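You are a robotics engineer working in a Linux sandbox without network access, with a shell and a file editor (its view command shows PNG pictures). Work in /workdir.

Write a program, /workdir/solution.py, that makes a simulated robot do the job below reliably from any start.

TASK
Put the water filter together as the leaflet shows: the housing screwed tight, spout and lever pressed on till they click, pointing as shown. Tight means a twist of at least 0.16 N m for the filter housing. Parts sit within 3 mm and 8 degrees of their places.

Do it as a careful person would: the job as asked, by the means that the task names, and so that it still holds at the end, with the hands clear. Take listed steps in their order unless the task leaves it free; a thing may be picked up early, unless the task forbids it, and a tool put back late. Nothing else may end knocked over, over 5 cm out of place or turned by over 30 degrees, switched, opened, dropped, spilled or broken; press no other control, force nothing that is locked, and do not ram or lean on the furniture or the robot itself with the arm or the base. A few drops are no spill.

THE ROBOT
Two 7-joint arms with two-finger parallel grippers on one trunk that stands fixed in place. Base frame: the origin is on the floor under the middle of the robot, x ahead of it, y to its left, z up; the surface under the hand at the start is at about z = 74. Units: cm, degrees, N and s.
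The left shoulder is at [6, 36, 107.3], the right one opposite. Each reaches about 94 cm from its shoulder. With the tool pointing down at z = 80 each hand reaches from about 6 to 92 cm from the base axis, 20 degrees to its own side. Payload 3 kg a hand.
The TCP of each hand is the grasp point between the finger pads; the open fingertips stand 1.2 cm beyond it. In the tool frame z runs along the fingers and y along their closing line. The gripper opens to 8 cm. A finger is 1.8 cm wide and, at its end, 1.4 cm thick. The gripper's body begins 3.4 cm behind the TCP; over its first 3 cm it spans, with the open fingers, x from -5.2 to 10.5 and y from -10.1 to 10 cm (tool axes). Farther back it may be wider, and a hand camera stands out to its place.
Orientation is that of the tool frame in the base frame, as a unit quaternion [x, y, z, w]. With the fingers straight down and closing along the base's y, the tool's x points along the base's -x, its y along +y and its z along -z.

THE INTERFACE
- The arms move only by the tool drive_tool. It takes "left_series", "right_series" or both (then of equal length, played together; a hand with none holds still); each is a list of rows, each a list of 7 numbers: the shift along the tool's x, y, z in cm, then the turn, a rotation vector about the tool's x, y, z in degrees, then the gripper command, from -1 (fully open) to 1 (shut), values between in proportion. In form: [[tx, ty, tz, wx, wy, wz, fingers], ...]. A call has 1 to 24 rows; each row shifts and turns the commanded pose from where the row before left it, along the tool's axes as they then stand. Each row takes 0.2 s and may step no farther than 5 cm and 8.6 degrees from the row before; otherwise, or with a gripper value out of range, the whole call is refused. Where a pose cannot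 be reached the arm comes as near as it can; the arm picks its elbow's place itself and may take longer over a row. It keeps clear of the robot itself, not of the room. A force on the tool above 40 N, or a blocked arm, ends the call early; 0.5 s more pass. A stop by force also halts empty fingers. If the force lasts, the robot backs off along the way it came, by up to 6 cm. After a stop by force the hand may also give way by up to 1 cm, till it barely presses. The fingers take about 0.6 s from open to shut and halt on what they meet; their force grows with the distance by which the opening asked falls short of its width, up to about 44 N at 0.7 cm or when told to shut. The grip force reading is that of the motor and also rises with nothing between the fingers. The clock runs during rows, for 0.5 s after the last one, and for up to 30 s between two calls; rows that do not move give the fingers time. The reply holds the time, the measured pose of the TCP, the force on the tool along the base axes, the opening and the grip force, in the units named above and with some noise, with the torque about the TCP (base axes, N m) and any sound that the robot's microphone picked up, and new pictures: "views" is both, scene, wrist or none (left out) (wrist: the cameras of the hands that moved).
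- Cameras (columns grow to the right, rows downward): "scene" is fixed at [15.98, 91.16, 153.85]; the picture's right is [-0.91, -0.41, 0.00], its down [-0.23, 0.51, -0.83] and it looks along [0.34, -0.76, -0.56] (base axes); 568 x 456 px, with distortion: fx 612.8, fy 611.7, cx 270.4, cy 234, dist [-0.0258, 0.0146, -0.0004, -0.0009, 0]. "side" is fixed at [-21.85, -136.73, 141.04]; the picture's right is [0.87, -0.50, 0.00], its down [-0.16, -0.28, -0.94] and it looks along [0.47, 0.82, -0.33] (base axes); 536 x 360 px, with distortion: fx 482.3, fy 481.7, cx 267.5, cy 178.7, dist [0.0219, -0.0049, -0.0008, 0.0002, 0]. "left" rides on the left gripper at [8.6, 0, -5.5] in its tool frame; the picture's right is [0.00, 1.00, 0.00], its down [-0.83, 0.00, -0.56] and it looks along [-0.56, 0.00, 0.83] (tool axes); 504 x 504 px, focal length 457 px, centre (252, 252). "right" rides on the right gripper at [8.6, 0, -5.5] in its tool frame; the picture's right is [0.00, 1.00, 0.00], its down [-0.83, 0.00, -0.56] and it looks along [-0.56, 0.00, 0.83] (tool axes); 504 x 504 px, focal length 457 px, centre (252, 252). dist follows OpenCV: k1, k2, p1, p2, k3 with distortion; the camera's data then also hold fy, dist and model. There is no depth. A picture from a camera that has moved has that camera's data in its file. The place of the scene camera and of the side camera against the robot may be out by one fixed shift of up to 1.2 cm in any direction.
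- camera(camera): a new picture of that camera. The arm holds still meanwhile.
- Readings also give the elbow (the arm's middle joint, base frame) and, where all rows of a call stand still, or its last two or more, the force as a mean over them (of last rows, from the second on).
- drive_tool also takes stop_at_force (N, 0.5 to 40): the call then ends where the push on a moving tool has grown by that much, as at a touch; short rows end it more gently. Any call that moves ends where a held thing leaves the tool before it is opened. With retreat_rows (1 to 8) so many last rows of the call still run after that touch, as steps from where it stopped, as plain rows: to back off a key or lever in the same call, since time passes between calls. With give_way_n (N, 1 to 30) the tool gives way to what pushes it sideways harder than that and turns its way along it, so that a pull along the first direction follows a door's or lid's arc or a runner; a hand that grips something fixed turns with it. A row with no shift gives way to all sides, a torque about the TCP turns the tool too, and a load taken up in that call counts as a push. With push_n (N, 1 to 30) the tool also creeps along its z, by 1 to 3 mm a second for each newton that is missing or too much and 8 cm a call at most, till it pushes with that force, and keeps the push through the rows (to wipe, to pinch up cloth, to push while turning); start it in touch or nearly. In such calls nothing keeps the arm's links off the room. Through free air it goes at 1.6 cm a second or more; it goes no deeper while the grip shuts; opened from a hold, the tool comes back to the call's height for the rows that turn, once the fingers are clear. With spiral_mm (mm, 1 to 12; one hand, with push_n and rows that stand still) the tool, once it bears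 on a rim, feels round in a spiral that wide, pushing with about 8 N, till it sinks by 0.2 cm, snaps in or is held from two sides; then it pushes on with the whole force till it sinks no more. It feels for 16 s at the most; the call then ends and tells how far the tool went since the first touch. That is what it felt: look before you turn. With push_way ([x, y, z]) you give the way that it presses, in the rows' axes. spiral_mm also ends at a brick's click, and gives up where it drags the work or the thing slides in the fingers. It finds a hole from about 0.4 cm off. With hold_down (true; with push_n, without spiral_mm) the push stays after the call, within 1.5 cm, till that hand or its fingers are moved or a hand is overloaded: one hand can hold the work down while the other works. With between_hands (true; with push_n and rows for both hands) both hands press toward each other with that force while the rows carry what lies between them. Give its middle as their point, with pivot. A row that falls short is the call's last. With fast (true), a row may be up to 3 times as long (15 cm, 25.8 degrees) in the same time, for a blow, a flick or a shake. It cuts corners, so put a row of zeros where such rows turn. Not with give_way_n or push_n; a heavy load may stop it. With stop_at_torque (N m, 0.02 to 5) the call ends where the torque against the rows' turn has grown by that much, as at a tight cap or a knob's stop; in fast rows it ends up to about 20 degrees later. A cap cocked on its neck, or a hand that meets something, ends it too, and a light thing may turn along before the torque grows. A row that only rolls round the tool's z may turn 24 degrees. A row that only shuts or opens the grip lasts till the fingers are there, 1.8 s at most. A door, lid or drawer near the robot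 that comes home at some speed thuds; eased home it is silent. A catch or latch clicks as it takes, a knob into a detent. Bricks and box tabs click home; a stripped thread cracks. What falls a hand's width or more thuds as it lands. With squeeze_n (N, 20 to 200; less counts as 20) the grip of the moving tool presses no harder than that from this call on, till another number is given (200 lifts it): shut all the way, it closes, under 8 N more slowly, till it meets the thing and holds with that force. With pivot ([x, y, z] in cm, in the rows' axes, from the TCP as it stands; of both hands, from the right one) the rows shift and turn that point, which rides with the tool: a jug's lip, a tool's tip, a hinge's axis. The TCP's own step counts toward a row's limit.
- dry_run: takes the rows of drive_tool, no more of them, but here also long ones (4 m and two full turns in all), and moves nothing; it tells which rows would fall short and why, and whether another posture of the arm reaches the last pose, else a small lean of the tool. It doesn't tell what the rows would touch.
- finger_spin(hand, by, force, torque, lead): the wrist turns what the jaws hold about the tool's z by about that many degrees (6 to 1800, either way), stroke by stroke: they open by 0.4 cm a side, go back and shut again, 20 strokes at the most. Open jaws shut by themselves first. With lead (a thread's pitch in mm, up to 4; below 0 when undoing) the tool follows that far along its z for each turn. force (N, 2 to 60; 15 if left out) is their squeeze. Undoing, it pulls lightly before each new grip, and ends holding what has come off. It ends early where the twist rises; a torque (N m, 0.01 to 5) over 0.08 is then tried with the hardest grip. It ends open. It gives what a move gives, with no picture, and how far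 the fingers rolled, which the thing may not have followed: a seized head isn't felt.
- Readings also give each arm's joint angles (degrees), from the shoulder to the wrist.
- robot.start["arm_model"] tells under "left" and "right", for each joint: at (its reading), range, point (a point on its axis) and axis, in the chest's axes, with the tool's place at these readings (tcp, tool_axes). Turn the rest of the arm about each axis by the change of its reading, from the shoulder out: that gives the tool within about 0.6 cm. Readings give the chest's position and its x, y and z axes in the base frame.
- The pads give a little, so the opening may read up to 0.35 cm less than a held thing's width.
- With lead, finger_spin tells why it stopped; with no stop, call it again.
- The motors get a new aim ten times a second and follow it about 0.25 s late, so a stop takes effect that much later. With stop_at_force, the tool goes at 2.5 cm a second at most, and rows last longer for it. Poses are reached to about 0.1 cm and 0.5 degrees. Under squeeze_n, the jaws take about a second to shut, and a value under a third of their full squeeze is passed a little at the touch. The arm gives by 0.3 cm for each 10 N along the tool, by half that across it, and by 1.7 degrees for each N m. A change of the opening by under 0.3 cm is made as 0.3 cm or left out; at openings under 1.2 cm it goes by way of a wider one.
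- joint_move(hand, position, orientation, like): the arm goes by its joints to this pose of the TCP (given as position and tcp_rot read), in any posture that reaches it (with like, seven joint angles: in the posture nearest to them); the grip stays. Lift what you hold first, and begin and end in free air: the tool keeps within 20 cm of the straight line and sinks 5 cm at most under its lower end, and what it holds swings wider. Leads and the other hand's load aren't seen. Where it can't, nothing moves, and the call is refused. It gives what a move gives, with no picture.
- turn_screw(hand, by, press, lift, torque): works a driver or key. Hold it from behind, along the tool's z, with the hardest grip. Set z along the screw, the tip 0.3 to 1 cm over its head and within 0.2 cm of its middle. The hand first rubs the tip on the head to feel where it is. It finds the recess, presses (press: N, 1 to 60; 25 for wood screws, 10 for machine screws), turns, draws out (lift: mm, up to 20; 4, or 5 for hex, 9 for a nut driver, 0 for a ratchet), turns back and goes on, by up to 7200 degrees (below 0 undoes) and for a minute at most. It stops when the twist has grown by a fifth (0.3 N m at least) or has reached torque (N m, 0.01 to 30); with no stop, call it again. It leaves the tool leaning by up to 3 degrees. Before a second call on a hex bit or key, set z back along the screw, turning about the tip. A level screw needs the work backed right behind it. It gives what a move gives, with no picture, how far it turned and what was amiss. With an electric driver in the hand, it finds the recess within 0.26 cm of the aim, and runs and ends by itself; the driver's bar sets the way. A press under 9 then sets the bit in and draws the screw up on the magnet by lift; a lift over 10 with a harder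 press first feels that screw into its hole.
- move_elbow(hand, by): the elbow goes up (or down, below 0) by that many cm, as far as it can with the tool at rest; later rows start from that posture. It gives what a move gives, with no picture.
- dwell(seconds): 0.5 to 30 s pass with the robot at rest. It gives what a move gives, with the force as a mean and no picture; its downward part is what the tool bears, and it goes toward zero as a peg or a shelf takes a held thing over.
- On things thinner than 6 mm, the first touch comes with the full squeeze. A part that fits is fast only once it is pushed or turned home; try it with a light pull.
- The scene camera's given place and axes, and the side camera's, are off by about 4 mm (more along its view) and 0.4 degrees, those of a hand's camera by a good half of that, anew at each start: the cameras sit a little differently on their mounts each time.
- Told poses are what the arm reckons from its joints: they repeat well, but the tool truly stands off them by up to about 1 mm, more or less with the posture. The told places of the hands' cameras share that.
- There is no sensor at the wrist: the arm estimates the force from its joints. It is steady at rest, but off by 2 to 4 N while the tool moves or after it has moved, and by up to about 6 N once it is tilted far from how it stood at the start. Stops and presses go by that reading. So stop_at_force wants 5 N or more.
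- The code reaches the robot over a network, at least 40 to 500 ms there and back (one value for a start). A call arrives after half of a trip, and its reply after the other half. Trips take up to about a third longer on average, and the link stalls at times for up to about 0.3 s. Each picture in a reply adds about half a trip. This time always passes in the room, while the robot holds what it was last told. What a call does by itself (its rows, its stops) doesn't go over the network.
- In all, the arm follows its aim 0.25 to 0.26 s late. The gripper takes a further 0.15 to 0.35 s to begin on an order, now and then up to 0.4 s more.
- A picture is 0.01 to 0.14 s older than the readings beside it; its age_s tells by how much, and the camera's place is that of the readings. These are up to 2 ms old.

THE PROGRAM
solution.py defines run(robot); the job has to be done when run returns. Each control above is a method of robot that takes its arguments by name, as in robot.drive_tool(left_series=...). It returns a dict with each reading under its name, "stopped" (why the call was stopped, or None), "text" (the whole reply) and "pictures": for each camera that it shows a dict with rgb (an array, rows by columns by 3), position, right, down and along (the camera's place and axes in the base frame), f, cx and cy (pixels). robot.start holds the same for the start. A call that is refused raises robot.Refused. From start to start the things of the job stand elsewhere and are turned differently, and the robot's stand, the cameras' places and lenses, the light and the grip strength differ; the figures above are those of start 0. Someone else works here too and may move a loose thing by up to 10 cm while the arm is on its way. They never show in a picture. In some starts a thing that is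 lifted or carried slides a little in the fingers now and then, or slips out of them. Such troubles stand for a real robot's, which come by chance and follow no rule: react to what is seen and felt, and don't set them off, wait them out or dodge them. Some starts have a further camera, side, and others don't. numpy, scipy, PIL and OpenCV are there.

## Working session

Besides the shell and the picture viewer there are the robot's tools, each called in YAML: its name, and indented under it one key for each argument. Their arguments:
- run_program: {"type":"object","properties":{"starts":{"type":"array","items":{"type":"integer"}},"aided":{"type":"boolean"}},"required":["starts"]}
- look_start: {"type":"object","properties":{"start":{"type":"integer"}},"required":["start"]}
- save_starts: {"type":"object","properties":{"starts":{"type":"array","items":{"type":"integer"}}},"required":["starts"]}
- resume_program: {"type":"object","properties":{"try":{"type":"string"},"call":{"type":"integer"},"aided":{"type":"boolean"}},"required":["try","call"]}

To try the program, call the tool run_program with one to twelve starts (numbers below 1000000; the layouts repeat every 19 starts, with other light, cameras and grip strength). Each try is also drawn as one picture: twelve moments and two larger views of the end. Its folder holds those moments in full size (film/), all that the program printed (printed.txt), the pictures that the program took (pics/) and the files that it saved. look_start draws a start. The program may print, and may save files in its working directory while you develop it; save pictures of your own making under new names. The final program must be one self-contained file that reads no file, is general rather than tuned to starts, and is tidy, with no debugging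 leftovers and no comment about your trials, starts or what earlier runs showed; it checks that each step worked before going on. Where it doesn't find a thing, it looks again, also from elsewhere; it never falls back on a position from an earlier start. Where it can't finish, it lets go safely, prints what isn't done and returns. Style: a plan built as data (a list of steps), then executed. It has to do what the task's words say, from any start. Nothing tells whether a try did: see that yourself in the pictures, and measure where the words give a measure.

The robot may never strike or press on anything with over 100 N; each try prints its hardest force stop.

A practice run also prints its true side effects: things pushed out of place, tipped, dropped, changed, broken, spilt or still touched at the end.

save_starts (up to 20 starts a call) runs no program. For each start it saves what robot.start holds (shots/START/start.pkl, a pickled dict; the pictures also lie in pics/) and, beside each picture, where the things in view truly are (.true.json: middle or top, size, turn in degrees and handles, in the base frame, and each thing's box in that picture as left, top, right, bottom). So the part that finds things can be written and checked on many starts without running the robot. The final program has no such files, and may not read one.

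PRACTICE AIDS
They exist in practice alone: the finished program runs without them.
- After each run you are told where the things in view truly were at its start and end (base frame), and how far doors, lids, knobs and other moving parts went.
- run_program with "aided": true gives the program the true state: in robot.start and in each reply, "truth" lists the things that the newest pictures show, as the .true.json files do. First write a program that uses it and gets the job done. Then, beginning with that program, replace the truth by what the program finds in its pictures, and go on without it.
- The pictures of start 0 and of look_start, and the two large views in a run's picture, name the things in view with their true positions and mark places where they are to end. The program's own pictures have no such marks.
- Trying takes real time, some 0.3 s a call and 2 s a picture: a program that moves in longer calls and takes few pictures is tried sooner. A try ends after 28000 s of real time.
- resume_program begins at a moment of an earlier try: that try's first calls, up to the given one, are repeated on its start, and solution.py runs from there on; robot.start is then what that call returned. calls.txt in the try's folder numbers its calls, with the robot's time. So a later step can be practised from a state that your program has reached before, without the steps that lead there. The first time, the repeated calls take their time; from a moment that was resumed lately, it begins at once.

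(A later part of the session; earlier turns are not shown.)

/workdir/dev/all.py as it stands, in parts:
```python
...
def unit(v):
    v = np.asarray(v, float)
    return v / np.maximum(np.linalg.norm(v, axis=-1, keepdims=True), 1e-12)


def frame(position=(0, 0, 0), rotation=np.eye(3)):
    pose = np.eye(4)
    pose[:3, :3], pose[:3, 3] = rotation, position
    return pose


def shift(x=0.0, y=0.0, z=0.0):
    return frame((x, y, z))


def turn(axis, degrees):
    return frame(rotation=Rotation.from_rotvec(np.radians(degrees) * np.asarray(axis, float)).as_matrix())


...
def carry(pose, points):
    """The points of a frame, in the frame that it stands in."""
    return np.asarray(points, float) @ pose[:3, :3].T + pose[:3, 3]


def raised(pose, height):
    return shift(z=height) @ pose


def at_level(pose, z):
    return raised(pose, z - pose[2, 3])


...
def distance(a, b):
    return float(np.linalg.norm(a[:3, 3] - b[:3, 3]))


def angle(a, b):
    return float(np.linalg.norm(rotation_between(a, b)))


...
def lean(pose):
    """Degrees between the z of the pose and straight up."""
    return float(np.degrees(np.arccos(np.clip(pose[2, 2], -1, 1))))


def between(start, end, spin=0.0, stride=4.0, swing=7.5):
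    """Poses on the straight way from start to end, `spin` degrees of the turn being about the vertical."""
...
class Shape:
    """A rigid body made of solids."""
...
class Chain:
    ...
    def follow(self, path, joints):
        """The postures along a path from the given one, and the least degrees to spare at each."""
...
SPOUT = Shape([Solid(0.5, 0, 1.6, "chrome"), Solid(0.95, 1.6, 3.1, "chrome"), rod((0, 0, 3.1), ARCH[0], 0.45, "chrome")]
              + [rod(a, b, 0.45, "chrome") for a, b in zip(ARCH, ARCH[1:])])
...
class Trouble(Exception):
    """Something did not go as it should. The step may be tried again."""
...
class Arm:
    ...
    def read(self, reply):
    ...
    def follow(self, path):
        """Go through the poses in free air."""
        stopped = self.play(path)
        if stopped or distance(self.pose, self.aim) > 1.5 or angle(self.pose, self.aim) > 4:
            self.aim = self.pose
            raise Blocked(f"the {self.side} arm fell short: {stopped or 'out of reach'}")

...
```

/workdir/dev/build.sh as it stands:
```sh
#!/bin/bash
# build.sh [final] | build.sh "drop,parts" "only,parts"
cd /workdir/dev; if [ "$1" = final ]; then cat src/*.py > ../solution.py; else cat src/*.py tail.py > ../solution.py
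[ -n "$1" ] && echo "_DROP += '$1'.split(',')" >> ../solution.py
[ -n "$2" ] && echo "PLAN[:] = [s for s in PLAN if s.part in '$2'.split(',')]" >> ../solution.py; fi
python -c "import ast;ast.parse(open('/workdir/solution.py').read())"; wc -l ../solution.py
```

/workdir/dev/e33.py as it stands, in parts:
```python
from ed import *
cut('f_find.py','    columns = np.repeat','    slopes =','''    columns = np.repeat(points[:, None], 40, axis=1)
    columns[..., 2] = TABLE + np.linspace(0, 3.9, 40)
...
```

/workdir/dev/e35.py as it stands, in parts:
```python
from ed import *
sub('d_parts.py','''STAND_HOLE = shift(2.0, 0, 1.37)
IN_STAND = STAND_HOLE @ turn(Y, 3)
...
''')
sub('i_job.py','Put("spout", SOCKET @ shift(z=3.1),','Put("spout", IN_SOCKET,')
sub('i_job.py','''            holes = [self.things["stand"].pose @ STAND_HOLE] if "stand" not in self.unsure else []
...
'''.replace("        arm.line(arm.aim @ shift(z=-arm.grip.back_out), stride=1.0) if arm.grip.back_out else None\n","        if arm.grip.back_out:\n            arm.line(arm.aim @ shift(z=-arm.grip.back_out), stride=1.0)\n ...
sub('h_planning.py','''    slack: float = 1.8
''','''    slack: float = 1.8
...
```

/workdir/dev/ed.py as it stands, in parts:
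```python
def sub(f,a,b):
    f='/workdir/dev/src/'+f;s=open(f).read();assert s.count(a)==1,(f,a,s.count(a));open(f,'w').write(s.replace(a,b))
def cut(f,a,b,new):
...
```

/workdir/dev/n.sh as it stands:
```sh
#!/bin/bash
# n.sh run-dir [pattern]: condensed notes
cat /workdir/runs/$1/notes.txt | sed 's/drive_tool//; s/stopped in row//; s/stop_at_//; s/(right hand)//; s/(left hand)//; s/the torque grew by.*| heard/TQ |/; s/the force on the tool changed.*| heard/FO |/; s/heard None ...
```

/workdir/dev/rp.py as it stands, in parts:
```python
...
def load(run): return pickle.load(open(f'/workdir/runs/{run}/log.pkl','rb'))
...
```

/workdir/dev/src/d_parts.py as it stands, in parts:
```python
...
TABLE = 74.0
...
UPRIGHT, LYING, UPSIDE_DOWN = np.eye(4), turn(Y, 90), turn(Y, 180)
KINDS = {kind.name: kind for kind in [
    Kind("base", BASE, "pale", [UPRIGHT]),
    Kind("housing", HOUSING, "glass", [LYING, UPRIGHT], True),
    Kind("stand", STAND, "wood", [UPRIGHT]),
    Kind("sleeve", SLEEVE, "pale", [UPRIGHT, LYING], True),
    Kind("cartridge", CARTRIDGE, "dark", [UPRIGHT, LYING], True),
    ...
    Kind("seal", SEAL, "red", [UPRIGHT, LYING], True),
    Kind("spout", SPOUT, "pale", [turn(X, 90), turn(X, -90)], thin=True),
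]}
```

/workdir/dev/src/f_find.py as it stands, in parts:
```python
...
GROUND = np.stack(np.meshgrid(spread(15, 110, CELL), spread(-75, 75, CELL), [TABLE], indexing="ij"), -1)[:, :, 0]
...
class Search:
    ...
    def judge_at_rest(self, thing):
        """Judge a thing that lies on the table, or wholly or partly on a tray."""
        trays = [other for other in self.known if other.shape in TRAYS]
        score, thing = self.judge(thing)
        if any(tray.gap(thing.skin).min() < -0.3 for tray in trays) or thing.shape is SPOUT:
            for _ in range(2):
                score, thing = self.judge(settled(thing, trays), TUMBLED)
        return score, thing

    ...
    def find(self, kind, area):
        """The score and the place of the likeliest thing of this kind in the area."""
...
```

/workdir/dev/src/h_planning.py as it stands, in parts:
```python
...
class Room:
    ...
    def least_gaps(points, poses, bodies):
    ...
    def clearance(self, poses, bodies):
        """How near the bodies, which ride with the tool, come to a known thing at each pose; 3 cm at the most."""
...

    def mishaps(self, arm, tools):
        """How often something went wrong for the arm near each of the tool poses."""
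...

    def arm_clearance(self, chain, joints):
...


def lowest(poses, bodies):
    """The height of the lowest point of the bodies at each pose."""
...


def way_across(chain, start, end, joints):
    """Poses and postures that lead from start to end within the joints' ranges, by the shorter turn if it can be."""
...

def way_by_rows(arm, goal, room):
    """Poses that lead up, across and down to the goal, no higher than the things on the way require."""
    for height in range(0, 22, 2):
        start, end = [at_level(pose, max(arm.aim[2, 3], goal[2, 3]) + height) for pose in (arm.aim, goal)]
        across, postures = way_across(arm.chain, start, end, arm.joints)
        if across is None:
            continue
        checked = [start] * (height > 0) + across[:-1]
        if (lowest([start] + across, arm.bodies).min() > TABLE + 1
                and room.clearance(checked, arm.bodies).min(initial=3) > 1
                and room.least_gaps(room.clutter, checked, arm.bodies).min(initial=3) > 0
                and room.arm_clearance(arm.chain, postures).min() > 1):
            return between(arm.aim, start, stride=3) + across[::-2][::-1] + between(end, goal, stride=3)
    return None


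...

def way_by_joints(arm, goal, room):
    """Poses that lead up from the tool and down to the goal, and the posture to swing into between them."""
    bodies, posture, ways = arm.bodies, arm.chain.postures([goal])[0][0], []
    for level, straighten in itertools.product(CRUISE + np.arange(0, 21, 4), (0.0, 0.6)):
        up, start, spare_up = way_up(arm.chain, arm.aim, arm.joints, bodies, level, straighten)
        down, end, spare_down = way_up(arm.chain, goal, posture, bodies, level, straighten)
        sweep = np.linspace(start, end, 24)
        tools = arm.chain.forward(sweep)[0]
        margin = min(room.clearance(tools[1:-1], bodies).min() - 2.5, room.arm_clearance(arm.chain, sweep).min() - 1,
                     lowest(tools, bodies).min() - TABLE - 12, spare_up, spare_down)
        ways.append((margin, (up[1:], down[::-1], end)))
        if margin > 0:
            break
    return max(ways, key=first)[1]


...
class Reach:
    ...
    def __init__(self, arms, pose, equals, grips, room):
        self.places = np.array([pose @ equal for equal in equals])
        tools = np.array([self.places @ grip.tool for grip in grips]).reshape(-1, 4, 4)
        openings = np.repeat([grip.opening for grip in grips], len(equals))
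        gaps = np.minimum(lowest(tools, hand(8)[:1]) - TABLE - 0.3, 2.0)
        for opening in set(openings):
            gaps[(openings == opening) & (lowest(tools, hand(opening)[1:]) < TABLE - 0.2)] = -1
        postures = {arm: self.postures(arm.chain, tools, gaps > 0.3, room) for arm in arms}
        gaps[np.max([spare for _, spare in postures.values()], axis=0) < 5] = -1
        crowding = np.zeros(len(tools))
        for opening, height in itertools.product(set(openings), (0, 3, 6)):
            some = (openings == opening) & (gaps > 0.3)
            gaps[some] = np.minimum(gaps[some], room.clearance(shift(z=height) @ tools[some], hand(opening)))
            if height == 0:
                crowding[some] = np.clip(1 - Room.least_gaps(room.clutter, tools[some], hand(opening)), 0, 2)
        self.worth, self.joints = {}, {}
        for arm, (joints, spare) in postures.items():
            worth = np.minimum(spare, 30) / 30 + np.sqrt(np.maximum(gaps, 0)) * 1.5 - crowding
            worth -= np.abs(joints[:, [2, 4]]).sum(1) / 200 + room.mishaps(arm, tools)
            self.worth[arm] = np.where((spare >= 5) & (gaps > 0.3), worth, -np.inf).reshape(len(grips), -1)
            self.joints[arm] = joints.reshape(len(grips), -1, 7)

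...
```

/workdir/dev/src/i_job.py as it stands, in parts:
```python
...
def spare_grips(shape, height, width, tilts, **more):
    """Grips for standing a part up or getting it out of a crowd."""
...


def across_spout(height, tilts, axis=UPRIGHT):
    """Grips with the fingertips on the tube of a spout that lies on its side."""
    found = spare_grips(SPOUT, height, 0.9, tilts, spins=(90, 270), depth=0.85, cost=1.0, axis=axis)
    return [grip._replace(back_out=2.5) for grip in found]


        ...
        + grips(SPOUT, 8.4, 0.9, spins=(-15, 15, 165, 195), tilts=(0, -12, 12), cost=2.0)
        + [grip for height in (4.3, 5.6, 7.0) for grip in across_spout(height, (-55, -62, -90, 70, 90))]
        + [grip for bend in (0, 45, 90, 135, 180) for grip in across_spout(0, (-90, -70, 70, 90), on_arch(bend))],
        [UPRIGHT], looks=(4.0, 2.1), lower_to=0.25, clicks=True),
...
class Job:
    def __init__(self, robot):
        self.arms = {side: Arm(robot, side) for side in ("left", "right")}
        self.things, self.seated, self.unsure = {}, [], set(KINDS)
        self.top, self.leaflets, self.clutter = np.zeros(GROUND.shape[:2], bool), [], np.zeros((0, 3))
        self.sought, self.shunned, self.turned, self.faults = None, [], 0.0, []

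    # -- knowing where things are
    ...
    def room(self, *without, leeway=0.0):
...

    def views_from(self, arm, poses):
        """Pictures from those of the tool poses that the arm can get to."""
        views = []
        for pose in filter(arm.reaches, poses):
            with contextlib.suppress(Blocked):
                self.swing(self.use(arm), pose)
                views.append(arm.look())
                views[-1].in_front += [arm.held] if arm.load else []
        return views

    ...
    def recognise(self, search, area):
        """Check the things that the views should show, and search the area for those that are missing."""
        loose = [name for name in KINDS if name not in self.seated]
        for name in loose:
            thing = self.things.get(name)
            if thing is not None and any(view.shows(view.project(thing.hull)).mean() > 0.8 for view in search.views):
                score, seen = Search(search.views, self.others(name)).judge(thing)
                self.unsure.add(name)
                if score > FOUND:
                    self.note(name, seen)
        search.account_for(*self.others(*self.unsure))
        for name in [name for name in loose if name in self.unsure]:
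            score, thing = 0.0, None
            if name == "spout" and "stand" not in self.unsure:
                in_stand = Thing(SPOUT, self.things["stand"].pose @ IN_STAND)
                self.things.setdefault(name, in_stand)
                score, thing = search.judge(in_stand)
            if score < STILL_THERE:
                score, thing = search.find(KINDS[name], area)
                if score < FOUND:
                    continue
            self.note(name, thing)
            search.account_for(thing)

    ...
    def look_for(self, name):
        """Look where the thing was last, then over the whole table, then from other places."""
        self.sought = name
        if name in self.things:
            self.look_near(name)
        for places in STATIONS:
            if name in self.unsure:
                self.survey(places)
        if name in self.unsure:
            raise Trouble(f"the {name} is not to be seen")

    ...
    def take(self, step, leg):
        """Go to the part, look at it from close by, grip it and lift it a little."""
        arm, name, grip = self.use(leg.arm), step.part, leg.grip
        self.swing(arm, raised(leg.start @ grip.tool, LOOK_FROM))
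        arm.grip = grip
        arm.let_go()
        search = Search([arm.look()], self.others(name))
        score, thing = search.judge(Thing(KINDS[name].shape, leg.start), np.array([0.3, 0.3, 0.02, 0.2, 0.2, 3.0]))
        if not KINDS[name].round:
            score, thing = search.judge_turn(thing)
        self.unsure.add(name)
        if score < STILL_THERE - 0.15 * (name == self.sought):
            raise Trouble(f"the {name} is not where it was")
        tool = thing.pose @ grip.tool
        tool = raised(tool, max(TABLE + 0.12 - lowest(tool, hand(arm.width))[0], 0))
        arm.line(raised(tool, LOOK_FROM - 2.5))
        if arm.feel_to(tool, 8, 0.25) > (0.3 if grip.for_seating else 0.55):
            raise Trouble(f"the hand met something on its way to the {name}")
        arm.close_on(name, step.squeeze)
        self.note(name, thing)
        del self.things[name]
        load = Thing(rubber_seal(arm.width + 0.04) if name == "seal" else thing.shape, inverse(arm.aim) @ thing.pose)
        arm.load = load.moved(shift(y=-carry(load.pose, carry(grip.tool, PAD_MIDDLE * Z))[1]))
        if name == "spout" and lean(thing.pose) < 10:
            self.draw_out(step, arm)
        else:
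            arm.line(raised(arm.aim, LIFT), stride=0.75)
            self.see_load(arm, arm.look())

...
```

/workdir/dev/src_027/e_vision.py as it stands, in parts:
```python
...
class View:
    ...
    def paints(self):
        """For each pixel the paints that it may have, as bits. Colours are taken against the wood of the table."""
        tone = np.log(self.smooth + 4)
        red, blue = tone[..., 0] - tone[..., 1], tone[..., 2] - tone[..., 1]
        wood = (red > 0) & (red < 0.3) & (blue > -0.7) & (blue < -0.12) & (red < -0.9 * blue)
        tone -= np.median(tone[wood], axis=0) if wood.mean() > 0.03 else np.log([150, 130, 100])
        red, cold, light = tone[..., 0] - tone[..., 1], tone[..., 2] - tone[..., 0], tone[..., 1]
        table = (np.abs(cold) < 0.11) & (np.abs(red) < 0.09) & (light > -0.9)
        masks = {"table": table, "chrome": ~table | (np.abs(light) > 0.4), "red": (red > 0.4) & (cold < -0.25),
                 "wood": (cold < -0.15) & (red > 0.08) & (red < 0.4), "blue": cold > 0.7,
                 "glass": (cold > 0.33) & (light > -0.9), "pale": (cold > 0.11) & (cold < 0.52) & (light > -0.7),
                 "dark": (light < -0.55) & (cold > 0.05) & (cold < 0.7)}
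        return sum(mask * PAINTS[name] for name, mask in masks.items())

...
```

```bash
cd /workdir/dev && cat > u4.py <<'EOF'
exec(open('/workdir/dev/lib.py').read())
from scipy.optimize import minimize
S=Shape(SPOUT.solids,0.08);P=S.skin
for sg in (1,-1):
    f=lambda a:(lambda T:carry(T,SPOUT.middle)[2]-carry(T,P)[:,2].min())(turn(X,sg*a[0])@turn(Z,sg*a[1]))
    r=minimize(f,[93,0],method='Nelder-Mead');print(r.x,r.fun,lean(turn(X,sg*r.x[0])@turn(Z,sg*r.x[1])))
print(SPOUT.middle)
EOF
python u4.py
```

```text
[93.458 -0.   ] 0.7648548050047648 93.4579419136048
[93.458 -0.   ] 0.7648548050047648 93.4579419136048
[ 1.267 -0.     6.141]
```

```bash
cd /workdir/dev && cp -r src src_035 && cat > e36.py <<'EOF'
from ed import *
sub('d_parts.py','[turn(X, 90), turn(X, -90)], thin','[turn(X, 93.4), turn(X, -93.4)], thin')
sub('f_find.py',' for tray in trays) or thing.shape is SPOUT:',' for tray in trays):')
sub('e_vision.py','''        masks = {"table": table, "chrome": ~table | (np.abs(light) > 0.4), "red": (red > 0.4) & (cold < -0.25),
''','''        masks = {"table": table, "chrome": ~table | (np.abs(light) > 0.4),
                 "red": (red > 0.4) & (cold < -0.25) & (cold > -1.25 * red),
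''')
sub('i_job.py','''    found = spare_grips(SPOUT, height, 0.9, tilts, spins=(90, 270), depth=0.85, cost=1.0, axis=axis)
''','''    found = spare_grips(SPOUT, height, 0.9, tilts, spins=(90, 270), depth=0.85, cost=cost, axis=axis)
''')
sub('i_job.py','def across_spout(height, tilts, axis=UPRIGHT):','def across_spout(height, tilts, axis=UPRIGHT, cost=1.0):')
sub('i_job.py','''        + [grip for height in (4.3, 5.6, 7.0) for grip in across_spout(height, (-55, -62, -90, 70, 90))]
''','''        + [grip for height in (4.3, 5.6, 7.0) for grip in across_spout(height, (-90, 62, 70, 78, 90))]
        + [grip for height in (4.3, 5.6) for grip in across_spout(height, (-55, -62), cost=2.5)]
''')
# shunned poses
sub('h_planning.py','''            worth -= np.abs(joints[:, [2, 4]]).sum(1) / 200 + room.mishaps(arm, tools)
            self.worth[arm] = np.where((spare >= 5) & (gaps > 0.3), worth, -np.inf).reshape(len(grips), -1)
''','''            mishaps = room.mishaps(arm, tools)
            worth -= np.abs(joints[:, [2, 4]]).sum(1) / 200 + mishaps
            usable = (spare >= 5) & (gaps > 0.3) & (mishaps < 2)
            self.worth[arm] = np.where(usable, worth, -np.inf).reshape(len(grips), -1)
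''')
cut('h_planning.py','def way_by_rows','def way_by_joints','''def is_clear(poses, bodies, room, margin):
    """At which of the poses the bodies keep the margin from the table and the things on it."""
    return ((lowest(poses, bodies) > TABLE + 1.5 * margin) & (room.clearance(poses, bodies) > margin)
            & (room.least_gaps(room.clutter, poses, bodies) > margin - 1))


def sagging(path, ends, bodies, room):
    """The level path, let down with gentle slopes wherever there is room under it, at its ends to the heights given."""
    path, sag = np.array(path), np.zeros(len(path))
    for depth in range(1, 25):
        deeper = sag == depth - 1
        if deeper.any():
            sag[deeper] += is_clear(shift(z=-depth) @ path[deeper], bodies, room, 2.1)
    sag[[0, -1]] = np.minimum(sag[[0, -1]], path[0, 2, 3] - np.array(ends))
    apart = np.abs(np.subtract.outer(range(len(path)), range(len(path))))
    sag = (sag + 1.5 * np.maximum(apart - 1, 0)).min(1)
    return [raised(pose, -depth) for pose, depth in zip(path, sag)]


def way_by_rows(arm, goal, room):
    """Poses that lead to the goal low over the table, rising only where the things on the way require it."""
    ends = arm.aim[2, 3], goal[2, 3]
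    for height in range(0, 22, 2):
        start, end = [at_level(pose, max(ends) + height) for pose in (arm.aim, goal)]
        across, postures = way_across(arm.chain, start, end, arm.joints)
        if across is None or not is_clear([start] * (height > 0) + across[:-1], arm.bodies, room, 1.0).all():
            continue
        low = sagging([start] + across, ends, arm.bodies, room)
        for path in (low, [start] + across):
            postures, spare = arm.chain.follow(path, arm.joints)
            if spare[3:].min(initial=9) > 2 and room.arm_clearance(arm.chain, postures).min() > 1:
                return between(arm.aim, path[0], stride=3) + path[:0:-2][::-1] + between(path[-1], goal, stride=3)
    return None


def way_up(chain, pose, joints, bodies, level, straighten):
    """Poses that lift the bodies to a level and turn the tool toward pointing down, as far as the arm can do so.

    Gives them with the last posture.
    """
    top = raised(pose, max(level - lowest(pose, bodies)[0], 0))
    axis = np.cross(top[:3, 2], -Z)
    turned = frame(top[:3, 3], (turn(unit(axis), straighten * (180 - lean(top))) @ top)[:3, :3])
    path = [pose] + between(pose, top) * (distance(pose, top) > 0.5) + between(top, turned) * (angle(top, turned) > 5)
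    postures, spare = chain.follow(path, joints)
    count = 1 + np.cumprod(spare[1:] > 0).sum()
    return path[:count], postures[count - 1]


''')
sub('h_planning.py','up, start, spare_up = way_up','up, start = way_up')
sub('h_planning.py','down, end, spare_down = way_up','down, end = way_up')
sub('h_planning.py','TABLE - 12, spare_up, spare_down)','TABLE - 12)')
# places that misled
sub('i_job.py','''        self.sought, self.shunned, self.turned, self.faults = None, [], 0.0, []
''','''        self.sought, self.misses, self.shunned, self.turned, self.faults = None, {}, [], 0.0, []
''')
sub('i_job.py','''    def views_from(self''','''    def note_miss(self, name):
        """Record that a thing did not show from close by. After two such looks the place is ruled out."""
        here = np.linalg.norm((GROUND - self.things[name].middle)[..., :2], axis=2) < 3
        self.misses[name] = self.misses.get(name, 0) + here
        if self.misses[name][here].max(initial=0) >= 2:
            del self.things[name]

    def views_from(self''')
sub('i_job.py','search.find(KINDS[name], area)','search.find(KINDS[name], area & (self.misses.get(name, 0) < 2))')
sub('i_job.py','''        if name in self.unsure:
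            raise Trouble(f"the {name} is not to be seen")''','''        if name in self.unsure:
            self.misses.pop(name, None)
            raise Trouble(f"the {name} is not to be seen")''')
sub('i_job.py','''            raise Trouble(f"the {name} is not where it was")
''','''            self.note_miss(name)
            raise Trouble(f"the {name} is not where it was")
''')
EOF
python e36.py; cat p1.py
```

```text
t0=__import__('time').time()
exec(open('/workdir/dev/lib.py').read());print('import',time.time()-t0,"")
class R: pass
print([(str(s),len(s.grips)) for s in PLAN if isinstance(s,Put)])
for s in range(int(sys.argv[1]),int(sys.argv[2])):
    r=R();r.start=pickle.load(open(f'/workdir/shots/{s}/start.pkl','rb'));J=Job(r);J.survey=lambda *a:None;T=layout(s)
    lf=[t for f in glob.glob(f'/workdir/shots/{s}/pics/*.true.json')+glob.glob(f'/workdir/shots/{s+19}/pics/*.true.json') for t in json.load(open(f))['things'] if t['name']=='leaflet' and abs(t['centre'][1])<25]
    J.leaflets=[Thing(LEAFLET,frame(t['centre'][:2]+[74])@turn(Z,t['yaw']+90)@shift(-9.6)) for t in lf[:1]]
    for n,k in KINDS.items():
        if k.shape in T: J.note(n,T[k.shape])
    if 'stand' in J.things: J.note('spout',Thing(SPOUT,J.things['stand'].pose@IN_STAND))
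    J.top=(GROUND[...,0]>J.things['base'].middle[0]-28)&(GROUND[...,1]<35);out=[];t0=time.time()
    if s==0: print([[round(a.chain.postures([station(x,y*g,p)])[1][0]) for x,y,p in P] for P in STATIONS for a,g in zip(J.arms.values(),(1,-1))],[(round(a.roll_room(1)),round(a.roll_room(-1)),a.joints[6]) for a in J.arms.values()])
    for st in PLAN:
        if not isinstance(st,Put): J.things['housing']=J.things['housing'].moved(shift(z=-.8));continue
        if st.part not in J.things: out.append(st.part+' ?');J.note(st.part,Thing(KINDS[st.part].shape,J.seat_of(st)));continue
        for k in range(3):
            try:
                t=J.things[st.part];A=list(J.arms.values());seat=raised(J.seat_of(st),st.let_go_at)
                leg=J.next_leg(st);w=leg.worth
                a=leg.arm;a.aim=raised(leg.start@leg.grip.tool,2.2);a.joints=a.chain.postures([a.aim])[0][0];a.width=leg.grip.width;t=J.things.pop(st.part);a.load=Thing(t.shape,inverse(leg.grip.tool));a.grip=leg.grip
                leg=J.next_leg(st);fin=leg.to_seat
            except Trouble as e: out.append('FAIL '+str(e));J.note(st.part,Thing(KINDS[st.part].shape,J.seat_of(st)));[setattr(a,'load',None) for a in A];break
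            p=way_by_rows(a,raised(leg.end,st.looks[0]-st.let_go_at if fin else 2)@leg.grip.tool,J.room())
            out.append(f"{st.part[:4]}{'' if fin else '>'} {a.side[0]}{w:.1f}{'!'*(leg.grip.slack<1)} t{np.degrees(np.arctan2(leg.grip.tool[2,0],-leg.grip.tool[2,2])):.0f} "+('NOWAY' if p is None else f'{len(p)}r z{max(lowest(p,[a.load]))-74:.0f}'));J.note(st.part,Thing(t.shape,leg.end));a.load=None
            if fin: break
    print(s,' | '.join(out),round(time.time()-t0,1))
```

```bash
cd /workdir/dev && sed -i "s/f'{len(p)}r z{max(lowest(p,\[a.load\]))-74:.0f}'/f'{len(p)}r z{np.mean(lowest(p,[a.load]))-74:.0f}\/{max(lowest(p,[a.load]))-74:.0f} s{max(distance(u,v) for u,v in zip([a.aim]+p,p)):.1f},{max(angle(u,v) for u,v in zip([a.aim]+p,p)):.0f} {time.time()-t1:.1f}s'/; s/            p=way_by_rows/            t1=time.time();p=way_by_rows/" p1.py && (python p1.py 0 10 > p1a.txt 2>&1 & python p1.py 10 19 > p1b.txt 2>&1; wait); tail -n +3 p1a.txt | cut -c1-330 | head -8;  cat p1a.txt p1b.txt | grep -o 's[0-9.]*,[0-9]* ' | sort | tail -2; cat p1a.txt p1b.txt | grep -c 'NOWAY\|FAIL'; grep -h 'NOWAY\|FAIL' p1a.txt p1b.txt | cut -c1-330
```

```text
[[71, 83, 54], [71, 83, 55], [76, 78, 41, 53], [76, 78, 41, 53]] [(229, 99, np.float64(20.1)), (116, 212, np.float64(2.8))]
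0 seal l3.8 t-0 10r z6/8 s4.2,1 0.1s | cart r6.0 t-0 10r z6/8 s3.5,1 0.2s | slee r5.1 t-0 12r z8/13 s4.2,1 0.3s | stop l5.0 t-0 14r z9/14 s4.2,0 0.2s | hous> r3.1 t-78 29r z4/4 s2.2,5 0.5s | hous r6.0 t-0 11r z10/15 s4.2,0 0.2s | spou l4.5 t-0 18r z5/7 s1.7,7 0.3s | leve r4.7 t20 8r z8/9 s2.7,1 0.2s 14.5
1 seal r4.8 t-0 11r z6/8 s3.5,1 0.2s | cart r6.0 t-0 11r z5/8 s3.5,1 0.2s | slee l5.1 t-0 9r z9/13 s4.2,0 0.2s | stop r4.9 t-0 13r z8/14 s4.2,0 0.4s | hous> r4.0 t-45 41r z4/4 s2.0,6 1.4s | hous l6.0 t-0 10r z10/15 s4.2,1 0.2s | spou l5.2 t-0 12r z5/7 s3.3,3 0.2s | leve r4.0 t20 19r z8/9 s2.8,7 0.5s 22.9
2 seal l4.9 t-0 9r z7/8 s3.5,0 0.1s | cart r6.0 t-0 12r z8/10 s4.1,0 0.3s | slee r5.1 t-0 9r z10/13 s4.1,0 0.2s | stop r4.9 t-0 13r z8/14 s4.2,1 0.3s | hous> r3.9 t-55 31r z4/4 s2.0,5 0.7s | hous l6.0 t-0 10r z10/15 s4.1,0 0.2s | spou l5.2 t-0 12r z5/7 s3.3,3 0.2s | leve l4.1 t20 17r z11/13 s3.6,7 0.7s 16.2
3 seal l4.5 t-0 13r z9/12 s4.2,0 0.4s | cart r6.1 t-0 8r z6/8 s3.5,1 0.2s | slee l5.1 t-0 9r z10/13 s4.2,0 0.2s | stop l5.0 t-0 8r z10/14 s4.2,0 0.2s | hous> r2.3 t65 16r z4/5 s2.4,7 0.2s | hous r6.0 t-0 10r z10/15 s4.1,1 0.1s | spou l3.8 t-0 25r z10/15 s3.2,7 0.9s | leve l4.6 t20 13r z12/17 s4.2,4 0.4s 15.9
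4 seal r4.8 t-0 8r z6/8 s3.0,1 0.2s | cart r6.0 t-0 11r z6/8 s3.6,0 0.1s | slee l5.1 t-0 11r z9/13 s4.1,1 0.1s | stop l5.0 t-0 12r z8/14 s4.1,0 0.2s | hous> r4.0 t-45 25r z4/4 s2.0,5 0.3s | hous r6.1 t-0 8r z12/15 s4.2,2 0.1s | spou r4.3 t-0 24r z10/15 s3.3,7 0.8s | leve l4.0 t15 17r z13/17 s3.0,7 0.5s 12.4
5 seal l4.9 t-0 11r z5/8 s3.5,0 0.2s | cart l6.0 t-0 14r z5/8 s3.5,1 0.2s | slee r5.1 t-0 14r z9/13 s4.2,0 0.3s | stop r5.0 t-0 9r z10/14 s4.1,1 0.1s | hous> l4.3 t-45 24r z4/4 s2.0,5 0.4s | hous r6.1 t-0 10r z10/15 s4.1,0 0.2s | spou l5.4 t-0 10r z5/7 s3.0,1 0.2s | leve r3.9 t20 17r z14/17 s3.5,7 0.8s 13.2
6 seal r4.8 t-0 12r z6/8 s3.5,0 0.2s | cart l6.0 t-0 10r z6/8 s3.5,1 0.2s | slee l5.0 t-0 9r z10/13 s4.1,0 0.2s | stop l5.0 t-0 11r z8/14 s4.2,1 0.2s | hous> r4.2 t-65 15r z4/5 s2.3,7 0.2s | hous r6.0 t-0 11r z10/15 s4.2,1 0.2s | spou l4.3 t-0 9r z6/7 s3.3,6 0.1s | leve r4.1 t20 16r z5/7 s2.1,7 0.3s 13.0
s4.2,2 
s4.2,4 
0
```

```bash
cd /workdir/dev && ./build.sh && cat > sum.sh <<'EOF'
#!/bin/bash
# sum.sh NNN : troubles of a batch
for d in /workdir/runs/$1_*; do r=$(basename $d); echo "== $r"; ./n.sh $r "${2:-TROUBLE|SLID|MOVED|REFUSED|FORCED|Error|push_n': 8}" ${3:-150} | grep -v 'SLID seal.*tilt [0-6] \|MOVED rubber seal .* 77.2\]' | head -${4:-14}; done
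EOF
chmod +x sum.sh
```

```text
1920 ../solution.py
```

run_program:
  starts: [92,93,94,95,96,97]
  aided: true

```text
start 92: the program ran to its end; ended at 386 s after 233 calls; force stops 0; side effects: none; picture: runs/036_start92/film.png
truly, at the start (base frame, cm): water filter base middle [58.6, 7.8, 76.9], turned 99.0 degrees; rubber seal middle [39.3, 17.1, 74.6], turned 63.0 degrees; carbon cartridge middle [71.6, 21.0, 77.6], turned 105.0 degrees; pleated sleeve middle [60.0, 30.4, 78.2], turned 120.0 degrees; cartridge stopper middle [39.8, -5.8, 75.3], turned -121.0 degrees; filter housing middle [67.8, -10.7, 77.6], turned 168.0 degrees; filter spout middle [54.3, -17.6, 81.1], turned -82.0 degrees; filter lever middle [45.8, 18.3, 74.9], turned 94.0 degrees; spout stand middle [53.6, -13.0, 75.3], turned -82.0 degrees; sesame brittle packet middle [53.5, 46.8, 75.3], turned -2.0 degrees; divider middle [46.5, -37.9, 77.0], turned -180.0 degrees; upper tier middle [62.5, -35.0, 75.6], turned -180.0 degrees; teal mailer right inner wall middle [48.5, 56.8, 74.1], turned to 0.0 degrees (shut 90.0, open 0.0); divider middle [46.5, -42.1, 77.0], turned -180.0 degrees; divider rack middle [46.5, -40.0, 75.1], turned -90.0 degrees; teal mailer right wall top middle [48.5, 59.8, 74.1], turned to 0.0 degrees (shut 90.0, open 0.0)
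truly, at the end (base frame, cm): water filter base middle [58.6, 7.8, 76.9], turned 99.0 degrees; rubber seal middle [60.0, 4.7, 77.2], turned 70.0 degrees; carbon cartridge middle [60.1, 4.7, 81.4], turned 100.0 degrees; pleated sleeve middle [60.1, 4.7, 80.8], turned 113.0 degrees; cartridge stopper middle [60.1, 4.7, 85.5], turned -113.0 degrees; filter housing middle [60.0, 4.7, 83.1], turned 115.0 degrees; filter spout middle [56.6, 15.3, 83.0], turned 98.0 degrees; filter lever middle [62.5, 13.0, 78.0], turned 99.0 degrees; divider middle [46.5, -42.1, 77.0], turned -180.0 degrees; divider middle [46.5, -37.9, 77.0], turned -180.0 degrees; omelette cup middle [47.5, -64.5, 76.1], turned -99.0 degrees; teal mailer right inner wall middle [48.5, 56.8, 74.1], turned to 0.0 degrees (shut 90.0, open 0.0); teal mailer right front ear middle [40.6, 63.4, 74.1], turned to -0.0 degrees (shut 90.0, open 0.0); teal mailer right wall top middle [48.5, 59.8, 74.1], turned to 0.0 degrees (shut 90.0, open 0.0); divider rack middle [46.5, -40.0, 75.1], turned -90.0 degrees; sesame brittle packet middle [53.5, 46.8, 75.3], turned -2.0 degrees
truly, parts that move: teal mailer right inner wall turns from 90 (shut) to 0 (open) degrees: 0 at the start, 0 to 0 on the way, 0 at the end; teal mailer right wall top turns from 90 (shut) to 0 (open) degrees: 0 at the start, 0 to 0 on the way, 0 at the end; teal mailer right front ear turns from 90 (shut) to 0 (open) degrees: -0 at the start, -0 to -0 on the way, -0 at the end; teal mailer right outer wall turns from 90 (shut) to 0 (open) degrees: -0 at the start, -0 to -0 on the way, -0 at the end; teal mailer right back ear turns from 90 (shut) to 0 (open) degrees: 0 at the start, 0 to 0 on the way, 0 at the end; teal mailer front wall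 turns from 90 (shut) to 0 (open) degrees: 0 at the start, 0 to 0 on the way, 0 at the end; teal mailer right lid wing turns from 90 (shut) to 0 (open) degrees: 0 at the start, 0 to 0 on the way, 0 at the end

start 93: the program ran to its end; ended at 426 s after 241 calls; force stops 0; side effects: none; picture: runs/036_start93/film.png
truly, at the start (base frame, cm): water filter base middle [58.7, -12.6, 76.9], turned -63.0 degrees; rubber seal middle [46.6, 11.0, 74.6], turned -167.0 degrees; carbon cartridge middle [41.5, -13.0, 77.6], turned 52.0 degrees; pleated sleeve middle [51.8, 4.4, 78.2], turned -52.0 degrees; cartridge stopper middle [42.4, -0.6, 75.3], turned 53.0 degrees; filter housing middle [54.7, -37.7, 77.6], turned -17.0 degrees; filter spout middle [40.8, -29.2, 81.1], turned -81.0 degrees; filter lever middle [40.4, 11.2, 74.9], turned 164.0 degrees; upper tier middle [57.5, -50.0, 75.6], turned -180.0 degrees; divider middle [41.5, -52.9, 77.0], turned -180.0 degrees; leaflet middle [80.1, -4.6, 87.3], turned -90.0 degrees; divider middle [41.5, -57.1, 77.0], turned -180.0 degrees; inner lid middle [57.5, -59.5, 74.9], turned -180.0 degrees; divider rack middle [41.5, -55.0, 75.1], turned -90.0 degrees; sesame brittle packet middle [48.5, 31.8, 75.3], turned -2.0 degrees; spout stand middle [40.0, -24.6, 75.3], turned -81.0 degrees
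truly, at the end (base frame, cm): water filter base middle [58.7, -12.6, 76.9], turned -63.0 degrees; rubber seal middle [56.4, -10.1, 77.2], turned -165.0 degrees; carbon cartridge middle [56.4, -10.0, 81.4], turned 47.0 degrees; pleated sleeve middle [56.5, -10.1, 80.8], turned -56.0 degrees; cartridge stopper middle [56.5, -10.0, 85.5], turned 50.0 degrees; filter housing middle [56.4, -10.0, 83.1], turned -169.0 degrees; filter spout middle [62.9, -19.0, 83.0], turned -63.0 degrees; filter lever middle [56.6, -18.7, 78.0], turned -63.0 degrees; divider middle [41.5, -52.9, 77.0], turned -180.0 degrees; divider middle [41.5, -57.1, 77.0], turned -180.0 degrees; divider rack middle [41.5, -55.0, 75.1], turned -90.0 degrees; upper tier middle [57.5, -50.0, 75.6], turned -180.0 degrees; inner lid middle [57.5, -59.5, 74.9], turned -180.0 degrees; sesame brittle packet middle [48.5, 31.8, 75.3], turned -2.0 degrees; omelette cup middle [42.5, -79.5, 76.1], turned -99.0 degrees; rice tier middle [54.5, -75.0, 76.1], turned -90.0 degrees
truly, parts that move: teal mailer right inner wall turns from 90 (shut) to 0 (open) degrees: 0 at the start, 0 to 0 on the way, 0 at the end

start 94: the program ran to its end; ended at 413 s after 229 calls; force stops 0; side effects: none; picture: runs/036_start94/film.png
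truly, at the start (base frame, cm): water filter base middle [59.2, -7.8, 76.9], turned 12.0 degrees; rubber seal middle [55.5, 26.1, 74.6], turned -92.0 degrees; carbon cartridge middle [61.4, 18.1, 77.6], turned -106.0 degrees; pleated sleeve middle [49.9, 17.6, 78.2], turned 5.0 degrees; cartridge stopper middle [42.3, 18.0, 75.3], turned 87.0 degrees; filter housing middle [40.3, 8.6, 77.6], turned -7.0 degrees; filter spout middle [41.1, -25.5, 81.1], turned -73.0 degrees; filter lever middle [57.0, 6.6, 74.9], turned 175.0 degrees; spout stand middle [39.8, -21.1, 75.3], turned -73.0 degrees; divider middle [41.5, -42.9, 77.0], turned -180.0 degrees; upper tier middle [57.5, -40.0, 75.6], turned -180.0 degrees; divider middle [41.5, -47.1, 77.0], turned -180.0 degrees; divider rack middle [41.5, -45.0, 75.1], turned -90.0 degrees; inner lid middle [57.5, -49.5, 74.9], turned -180.0 degrees; sesame brittle packet middle [48.5, 41.8, 75.3], turned -2.0 degrees; leaflet middle [84.1, 7.7, 87.3], turned -92.0 degrees
truly, at the end (base frame, cm): water filter base middle [59.2, -7.9, 76.9], turned 12.0 degrees; carbon cartridge middle [56.2, -9.4, 81.4], turned -112.0 degrees; pleated sleeve middle [56.2, -9.4, 80.8], turned 3.0 degrees; cartridge stopper middle [56.1, -9.4, 85.5], turned 84.0 degrees; filter housing middle [56.1, -9.5, 83.1], turned 151.0 degrees; filter spout middle [66.5, -5.4, 83.0], turned 13.0 degrees; filter lever middle [64.5, -11.4, 78.0], turned 13.0 degrees; divider middle [41.5, -47.1, 77.0], turned -180.0 degrees; divider middle [41.5, -42.9, 77.0], turned -180.0 degrees; divider rack middle [41.5, -45.0, 75.1], turned -90.0 degrees; teal mailer right inner wall middle [43.5, 51.9, 74.1], turned to 0.0 degrees (shut 90.0, open 0.0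); teal mailer right wall top middle [43.5, 54.8, 74.1], turned to 0.0 degrees (shut 90.0, open 0.0); teal mailer right front ear middle [35.6, 58.4, 74.1], turned to -0.0 degrees (shut 90.0, open 0.0); teal mailer right outer wall middle [43.5, 57.8, 74.1], turned to -0.0 degrees (shut 90.0, open 0.0); sesame brittle packet middle [48.5, 41.8, 75.3], turned -2.0 degrees; omelette cup middle [42.5, -69.5, 76.1], turned -99.0 degrees
truly, parts that move: teal mailer right inner wall turns from 90 (shut) to 0 (open) degrees: 0 at the start, 0 to 0 on the way, 0 at the end; teal mailer right wall top turns from 90 (shut) to 0 (open) degrees: 0 at the start, 0 to 0 on the way, 0 at the end; teal mailer right front ear turns from 90 (shut) to 0 (open) degrees: -0 at the start, -0 to -0 on the way, -0 at the end; teal mailer right outer wall turns from 90 (shut) to 0 (open) degrees: -0 at the start, -0 to -0 on the way, -0 at the end; teal mailer right back ear turns from 90 (shut) to 0 (open) degrees: 0 at the start, 0 to 0 on the way, 0 at the end; teal mailer front wall turns from 90 (shut) to 0 (open) degrees: 0 at the start, 0 to 0 on the way, 0 at the end; teal mailer right lid wing turns from 90 (shut) to 0 (open) degrees: 0 at the start, 0 to 0 on the way, 0 at the end

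start 95: the program ran to its end; ended at 504 s after 262 calls; force stops 0; side effects: none; picture: runs/036_start95/film.png
truly, at the start (base frame, cm): water filter base middle [65.0, -3.1, 76.9], turned -177.0 degrees; rubber seal middle [57.9, -19.3, 74.6], turned 9.0 degrees; carbon cartridge middle [52.9, 12.5, 77.6], turned 59.0 degrees; pleated sleeve middle [53.6, 21.9, 78.2], turned 71.0 degrees; cartridge stopper middle [40.0, -17.3, 75.3], turned -10.0 degrees; filter housing middle [69.0, -21.6, 77.6], turned 28.0 degrees; filter spout middle [50.9, -25.1, 81.1], turned -60.0 degrees; filter lever middle [48.4, -2.5, 74.9], turned -171.0 degrees; divider middle [46.5, -47.9, 77.0], turned -180.0 degrees; spout stand middle [48.6, -21.0, 75.3], turned -60.0 degrees; upper tier middle [62.5, -45.0, 75.6], turned -180.0 degrees; divider middle [46.5, -52.1, 77.0], turned -180.0 degrees; divider rack middle [46.5, -50.0, 75.1], turned -90.0 degrees; inner lid middle [62.5, -54.5, 74.9], turned -180.0 degrees; sesame brittle packet middle [53.5, 36.8, 75.3], turned -2.0 degrees; rice tier middle [59.5, -70.0, 76.1], turned -90.0 degrees
truly, at the end (base frame, cm): water filter base middle [65.0, -2.3, 76.9], turned -175.0 degrees; rubber seal middle [68.1, -1.1, 77.2], turned 4.0 degrees; carbon cartridge middle [68.2, -1.1, 81.4], turned 64.0 degrees; pleated sleeve middle [68.2, -1.1, 80.8], turned 76.0 degrees; cartridge stopper middle [68.2, -1.2, 85.5], turned -6.0 degrees; filter housing middle [68.2, -1.1, 83.1], turned 139.0 degrees; filter spout middle [57.4, -3.9, 83.0], turned -175.0 degrees; filter lever middle [60.1, 1.9, 78.0], turned -176.0 degrees; divider middle [46.5, -52.1, 77.0], turned -180.0 degrees; divider middle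 [46.5, -47.9, 77.0], turned -180.0 degrees; teal mailer right front ear middle [40.6, 53.4, 74.1], turned to -0.0 degrees (shut 90.0, open 0.0); divider rack middle [46.5, -50.0, 75.1], turned -90.0 degrees; teal mailer right outer wall middle [48.5, 52.8, 74.1], turned to -0.0 degrees (shut 90.0, open 0.0); teal mailer right wall top middle [48.5, 49.8, 74.1], turned to 0.0 degrees (shut 90.0, open 0.0); teal mailer right inner wall middle [48.5, 46.9, 74.1], turned to 0.0 degrees (shut 90.0, open 0.0); teal mailer front wall middle [40.5, 64.0, 74.1], turned to 0.0 degrees (shut 90.0, open 0.0)
truly, parts that move: teal mailer right front ear turns from 90 (shut) to 0 (open) degrees: -0 at the start, -0 to -0 on the way, -0 at the end; teal mailer right outer wall turns from 90 (shut) to 0 (open) degrees: -0 at the start, -0 to -0 on the way, -0 at the end; teal mailer right wall top turns from 90 (shut) to 0 (open) degrees: 0 at the start, 0 to 0 on the way, 0 at the end; teal mailer right inner wall turns from 90 (shut) to 0 (open) degrees: 0 at the start, 0 to 0 on the way, 0 at the end; teal mailer front wall turns from 90 (shut) to 0 (open) degrees: 0 at the start, 0 to 0 on the way, 0 at the end; teal mailer right back ear turns from 90 (shut) to 0 (open) degrees: 0 at the start, 0 to 0 on the way, 0 at the end; teal mailer right lid wing turns from 90 (shut) to 0 (open) degrees: 0 at the start, 0 to 0 on the way, 0 at the end

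start 96: the program ran to its end; ended at 416 s after 231 calls; force stops 0; side effects: none; picture: runs/036_start96/film.png
truly, at the start (base frame, cm): water filter base middle [53.6, 5.1, 76.9], turned -115.0 degrees; rubber seal middle [37.3, 25.8, 74.6], turned -2.0 degrees; carbon cartridge middle [28.8, 12.6, 77.6], turned 120.0 degrees; pleated sleeve middle [55.8, 27.7, 78.2], turned -58.0 degrees; cartridge stopper middle [51.5, -22.8, 75.3], turned 180.0 degrees; filter housing middle [32.8, 0.0, 77.6], turned 42.0 degrees; filter spout middle [37.2, -26.1, 81.1], turned -89.0 degrees; filter lever middle [38.1, 19.1, 74.9], turned 124.0 degrees; leaflet middle [76.7, -8.2, 87.3], turned -88.0 degrees; spout stand middle [37.1, -21.4, 75.3], turned -89.0 degrees; upper tier middle [52.5, -40.0, 75.6], turned -180.0 degrees; divider middle [36.5, -42.9, 77.0], turned -180.0 degrees; divider middle [36.5, -47.1, 77.0], turned -180.0 degrees; divider rack middle [36.5, -45.0, 75.1], turned -90.0 degrees; inner lid middle [52.5, -49.5, 74.9], turned -180.0 degrees; sesame brittle packet middle [43.5, 41.8, 75.3], turned -2.0 degrees
truly, at the end (base frame, cm): water filter base middle [53.7, 5.1, 76.9], turned -116.0 degrees; rubber seal middle [54.3, 8.4, 77.2], turned -14.0 degrees; carbon cartridge middle [54.3, 8.4, 81.4], turned 123.0 degrees; pleated sleeve middle [54.4, 8.5, 80.8], turned -68.0 degrees; cartridge stopper middle [54.4, 8.4, 85.5], turned -176.0 degrees; filter housing middle [54.3, 8.4, 83.1], turned -103.0 degrees; filter spout middle [51.2, -2.2, 83.0], turned -115.0 degrees; filter lever middle [47.6, 3.0, 78.0], turned -115.0 degrees; divider middle [36.5, -47.1, 77.0], turned -180.0 degrees; divider middle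 [36.5, -42.9, 77.0], turned -180.0 degrees; teal mailer right inner wall middle [38.5, 51.8, 74.1], turned to 0.0 degrees (shut 90.0, open 0.0); teal mailer right wall top middle [38.5, 54.8, 74.1], turned to 0.0 degrees (shut 90.0, open 0.0); divider rack middle [36.5, -45.0, 75.1], turned -90.0 degrees; teal mailer right outer wall middle [38.5, 57.8, 74.1], turned to -0.0 degrees (shut 90.0, open 0.0); sesame brittle packet middle [43.5, 41.8, 75.3], turned -2.0 degrees; teal mailer right front ear middle [30.6, 58.4, 74.1], turned to -0.0 degrees (shut 90.0, open 0.0)
truly, parts that move: teal mailer right inner wall turns from 90 (shut) to 0 (open) degrees: 0 at the start, 0 to 0 on the way, 0 at the end; teal mailer right wall top turns from 90 (shut) to 0 (open) degrees: 0 at the start, 0 to 0 on the way, 0 at the end; teal mailer right outer wall turns from 90 (shut) to 0 (open) degrees: -0 at the start, -0 to -0 on the way, -0 at the end; teal mailer right front ear turns from 90 (shut) to 0 (open) degrees: -0 at the start, -0 to -0 on the way, -0 at the end; teal mailer right back ear turns from 90 (shut) to 0 (open) degrees: 0 at the start, 0 to 0 on the way, 0 at the end; teal mailer right lid wing turns from 90 (shut) to 0 (open) degrees: 0 at the start, 0 to 0 on the way, 0 at the end

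start 97: the program ran to its end; ended at 399 s after 230 calls; force stops 0; side effects: none; picture: runs/036_start97/film.png
truly, at the start (base frame, cm): water filter base middle [69.7, 3.2, 76.9], turned -103.0 degrees; rubber seal middle [63.3, -12.3, 74.6], turned 93.0 degrees; carbon cartridge middle [43.8, 18.8, 77.6], turned 153.0 degrees; pleated sleeve middle [55.4, 17.8, 78.2], turned 5.0 degrees; cartridge stopper middle [62.0, -25.0, 75.3], turned 39.0 degrees; filter housing middle [50.8, -1.7, 77.6], turned 40.0 degrees; filter spout middle [49.3, -25.0, 81.1], turned -74.0 degrees; filter lever middle [56.4, 24.9, 74.9], turned 0.0 degrees; upper tier middle [67.5, -40.0, 75.6], turned -180.0 degrees; divider middle [51.5, -42.9, 77.0], turned -180.0 degrees; spout stand middle [48.0, -20.5, 75.3], turned -74.0 degrees; divider middle [51.5, -47.1, 77.0], turned -180.0 degrees; divider rack middle [51.5, -45.0, 75.1], turned -90.0 degrees; inner lid middle [67.5, -49.5, 74.9], turned -180.0 degrees; sesame brittle packet middle [58.5, 41.8, 75.3], turned -2.0 degrees
truly, at the end (base frame, cm): water filter base middle [69.6, 3.3, 76.9], turned -104.0 degrees; rubber seal middle [69.5, 6.7, 77.2], turned 93.0 degrees; carbon cartridge middle [69.5, 6.7, 81.4], turned 157.0 degrees; pleated sleeve middle [69.6, 6.6, 80.8], turned 7.0 degrees; cartridge stopper middle [69.5, 6.6, 85.5], turned 40.0 degrees; filter housing middle [69.5, 6.7, 83.1], turned 167.0 degrees; filter spout middle [68.7, -4.4, 83.0], turned -103.0 degrees; filter lever middle [64.1, 0.0, 78.0], turned -104.0 degrees; divider middle [51.5, -47.1, 77.0], turned -180.0 degrees; divider middle [51.5, -42.9, 77.0], turned -180.0 degrees; divider rack middle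 [51.5, -45.0, 75.1], turned -90.0 degrees; omelette cup middle [52.5, -69.5, 76.1], turned -99.0 degrees; sesame brittle packet middle [58.5, 41.8, 75.3], turned -2.0 degrees; rice tier middle [64.5, -65.0, 76.1], turned -90.0 degrees; bean cup middle [52.0, -79.0, 76.1], turned -84.0 degrees; inner lid middle [67.5, -49.5, 74.9], turned -180.0 degrees
```

```bash
cd /workdir/dev && ./sum.sh 036
```

```text
./sum.sh: line 3: unexpected EOF while looking for matching `''
```

```bash
cd /workdir/dev && cat > sum.sh <<'EOF'
#!/bin/bash
# sum.sh NNN : troubles of a batch
P="TROUBLE|SLID|MOVED|REFUSED|FORCED|Error|spiral|RULE"
for d in /workdir/runs/$1_*; do r=$(basename $d); echo "== $r"; ./n.sh $r "${2:-$P}" ${3:-150} | grep -v 'SLID seal.*tilt [0-6] \|MOVED rubber seal .* 77.2\]' | head -${4:-14}; done
EOF
./sum.sh 036; ./n.sh 036_start94 'seal' 170 | head -20; grep -h "rubber seal" /dev/null; python - <<'EOF'
import pickle
L=pickle.load(open('/workdir/runs/036_start94/log.pkl','rb'))
for k,(n,kw,o) in enumerate(L):
    if isinstance(o,dict):
        t=[t for t in o.get('truth') or [] if t['name']=='rubber seal']
        if t: last=(k,t[0]['centre'])
print(last,len(L))
EOF
```

```text
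== 036_start92
 33   64.0    *  {'push_n': 8, 'spiral_mm': 3} |  3 : it sank and bears again, or is held fro |  z 79.06 F [-0.8, -1.3, 2.3] T [0.03, -0.15, 0.09] w 2
== 036_start93
 18   42.6   MOVED pleated sleeve [6.5 0.4 0. ] to [58.3, 4.8, 78.2] tilt 0 dyaw 0.0 hand 14
 33   65.3    *  {'push_n': 8, 'spiral_mm': 3} |  3 : it sank and bears again, or is held fro |  z 79.05 F [-0.6, -1.7, 0.9] T [0.12, -0.16, -0.18] w 
 63  110.3 TROUBLE in take the sleeve is not where it was
== 036_start94
== 036_start95
137  262.6 TROUBLE in take the housing is not where it was
247  479.7    *  {'push_n': 8, 'spiral_mm': 3} |  3 : it sank and bears again, or is held fro |  z 78.87 F [0.3, -1.5, -0.6] T [0.17, 0.0, -0.03] w 2.
== 036_start96
== 036_start97
 15   17.2   note seal [55.68 25.99 74.6 ] h-0.0 l0.0 ERR [ 0.18 -0.11 -0.  ] Y -92.0 tilt 0 sup 0.61 score 1.22
 15   17.2 TAKE seal left tilt 0 worth 4.8
 23   48.2   note seal [55.62 26.08 74.59] h-90.0 l0.0 ERR [ 0.12 -0.02 -0.01] Y -92.0 tilt 0 sup 0.75 score 1.56
 25   49.4   load seal [55.67 26.02 76.81] h-89.8 l0.1 ERR [ 0.07 -0.08 -0.09] Y -92.0 tilt 0 sup 1.64 w 2.42 inhand [-0.05  0.    1.35]
 27   54.5   load seal [56.03 -9.52 82.58] h-93.3 l0.2 ERR [ 0.13 -0.12 -0.02] Y -96.0 tilt 0 sup 1.63 w 2.42 inhand [-0.05  0.    1.35]
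 30   57.6   load seal [56.28 -9.4  80.9 ] h-93.2 l0.2 ERR [ 0.08 -0.1   0.  ] Y -96.0 tilt 0 sup 1.64 w 2.42 inhand [-0.05  0.    1.35]
 32   62.0   note seal [56.28 -9.43 77.2 ] h12.0 l0.0 ERR [ 0.08 -0.13 -3.7 ] Y -96.0 tilt 0 sup 0.16 score 0.54
 35   64.8   note seal [56.27 -9.47 77.18] h11.9 l0.1 ERR [ 0.07 -0.07 -0.02] Y -96.0 tilt 0 sup 0.57 score 1.11
(229, [56.2, -9.5, 77.2]) 230
```

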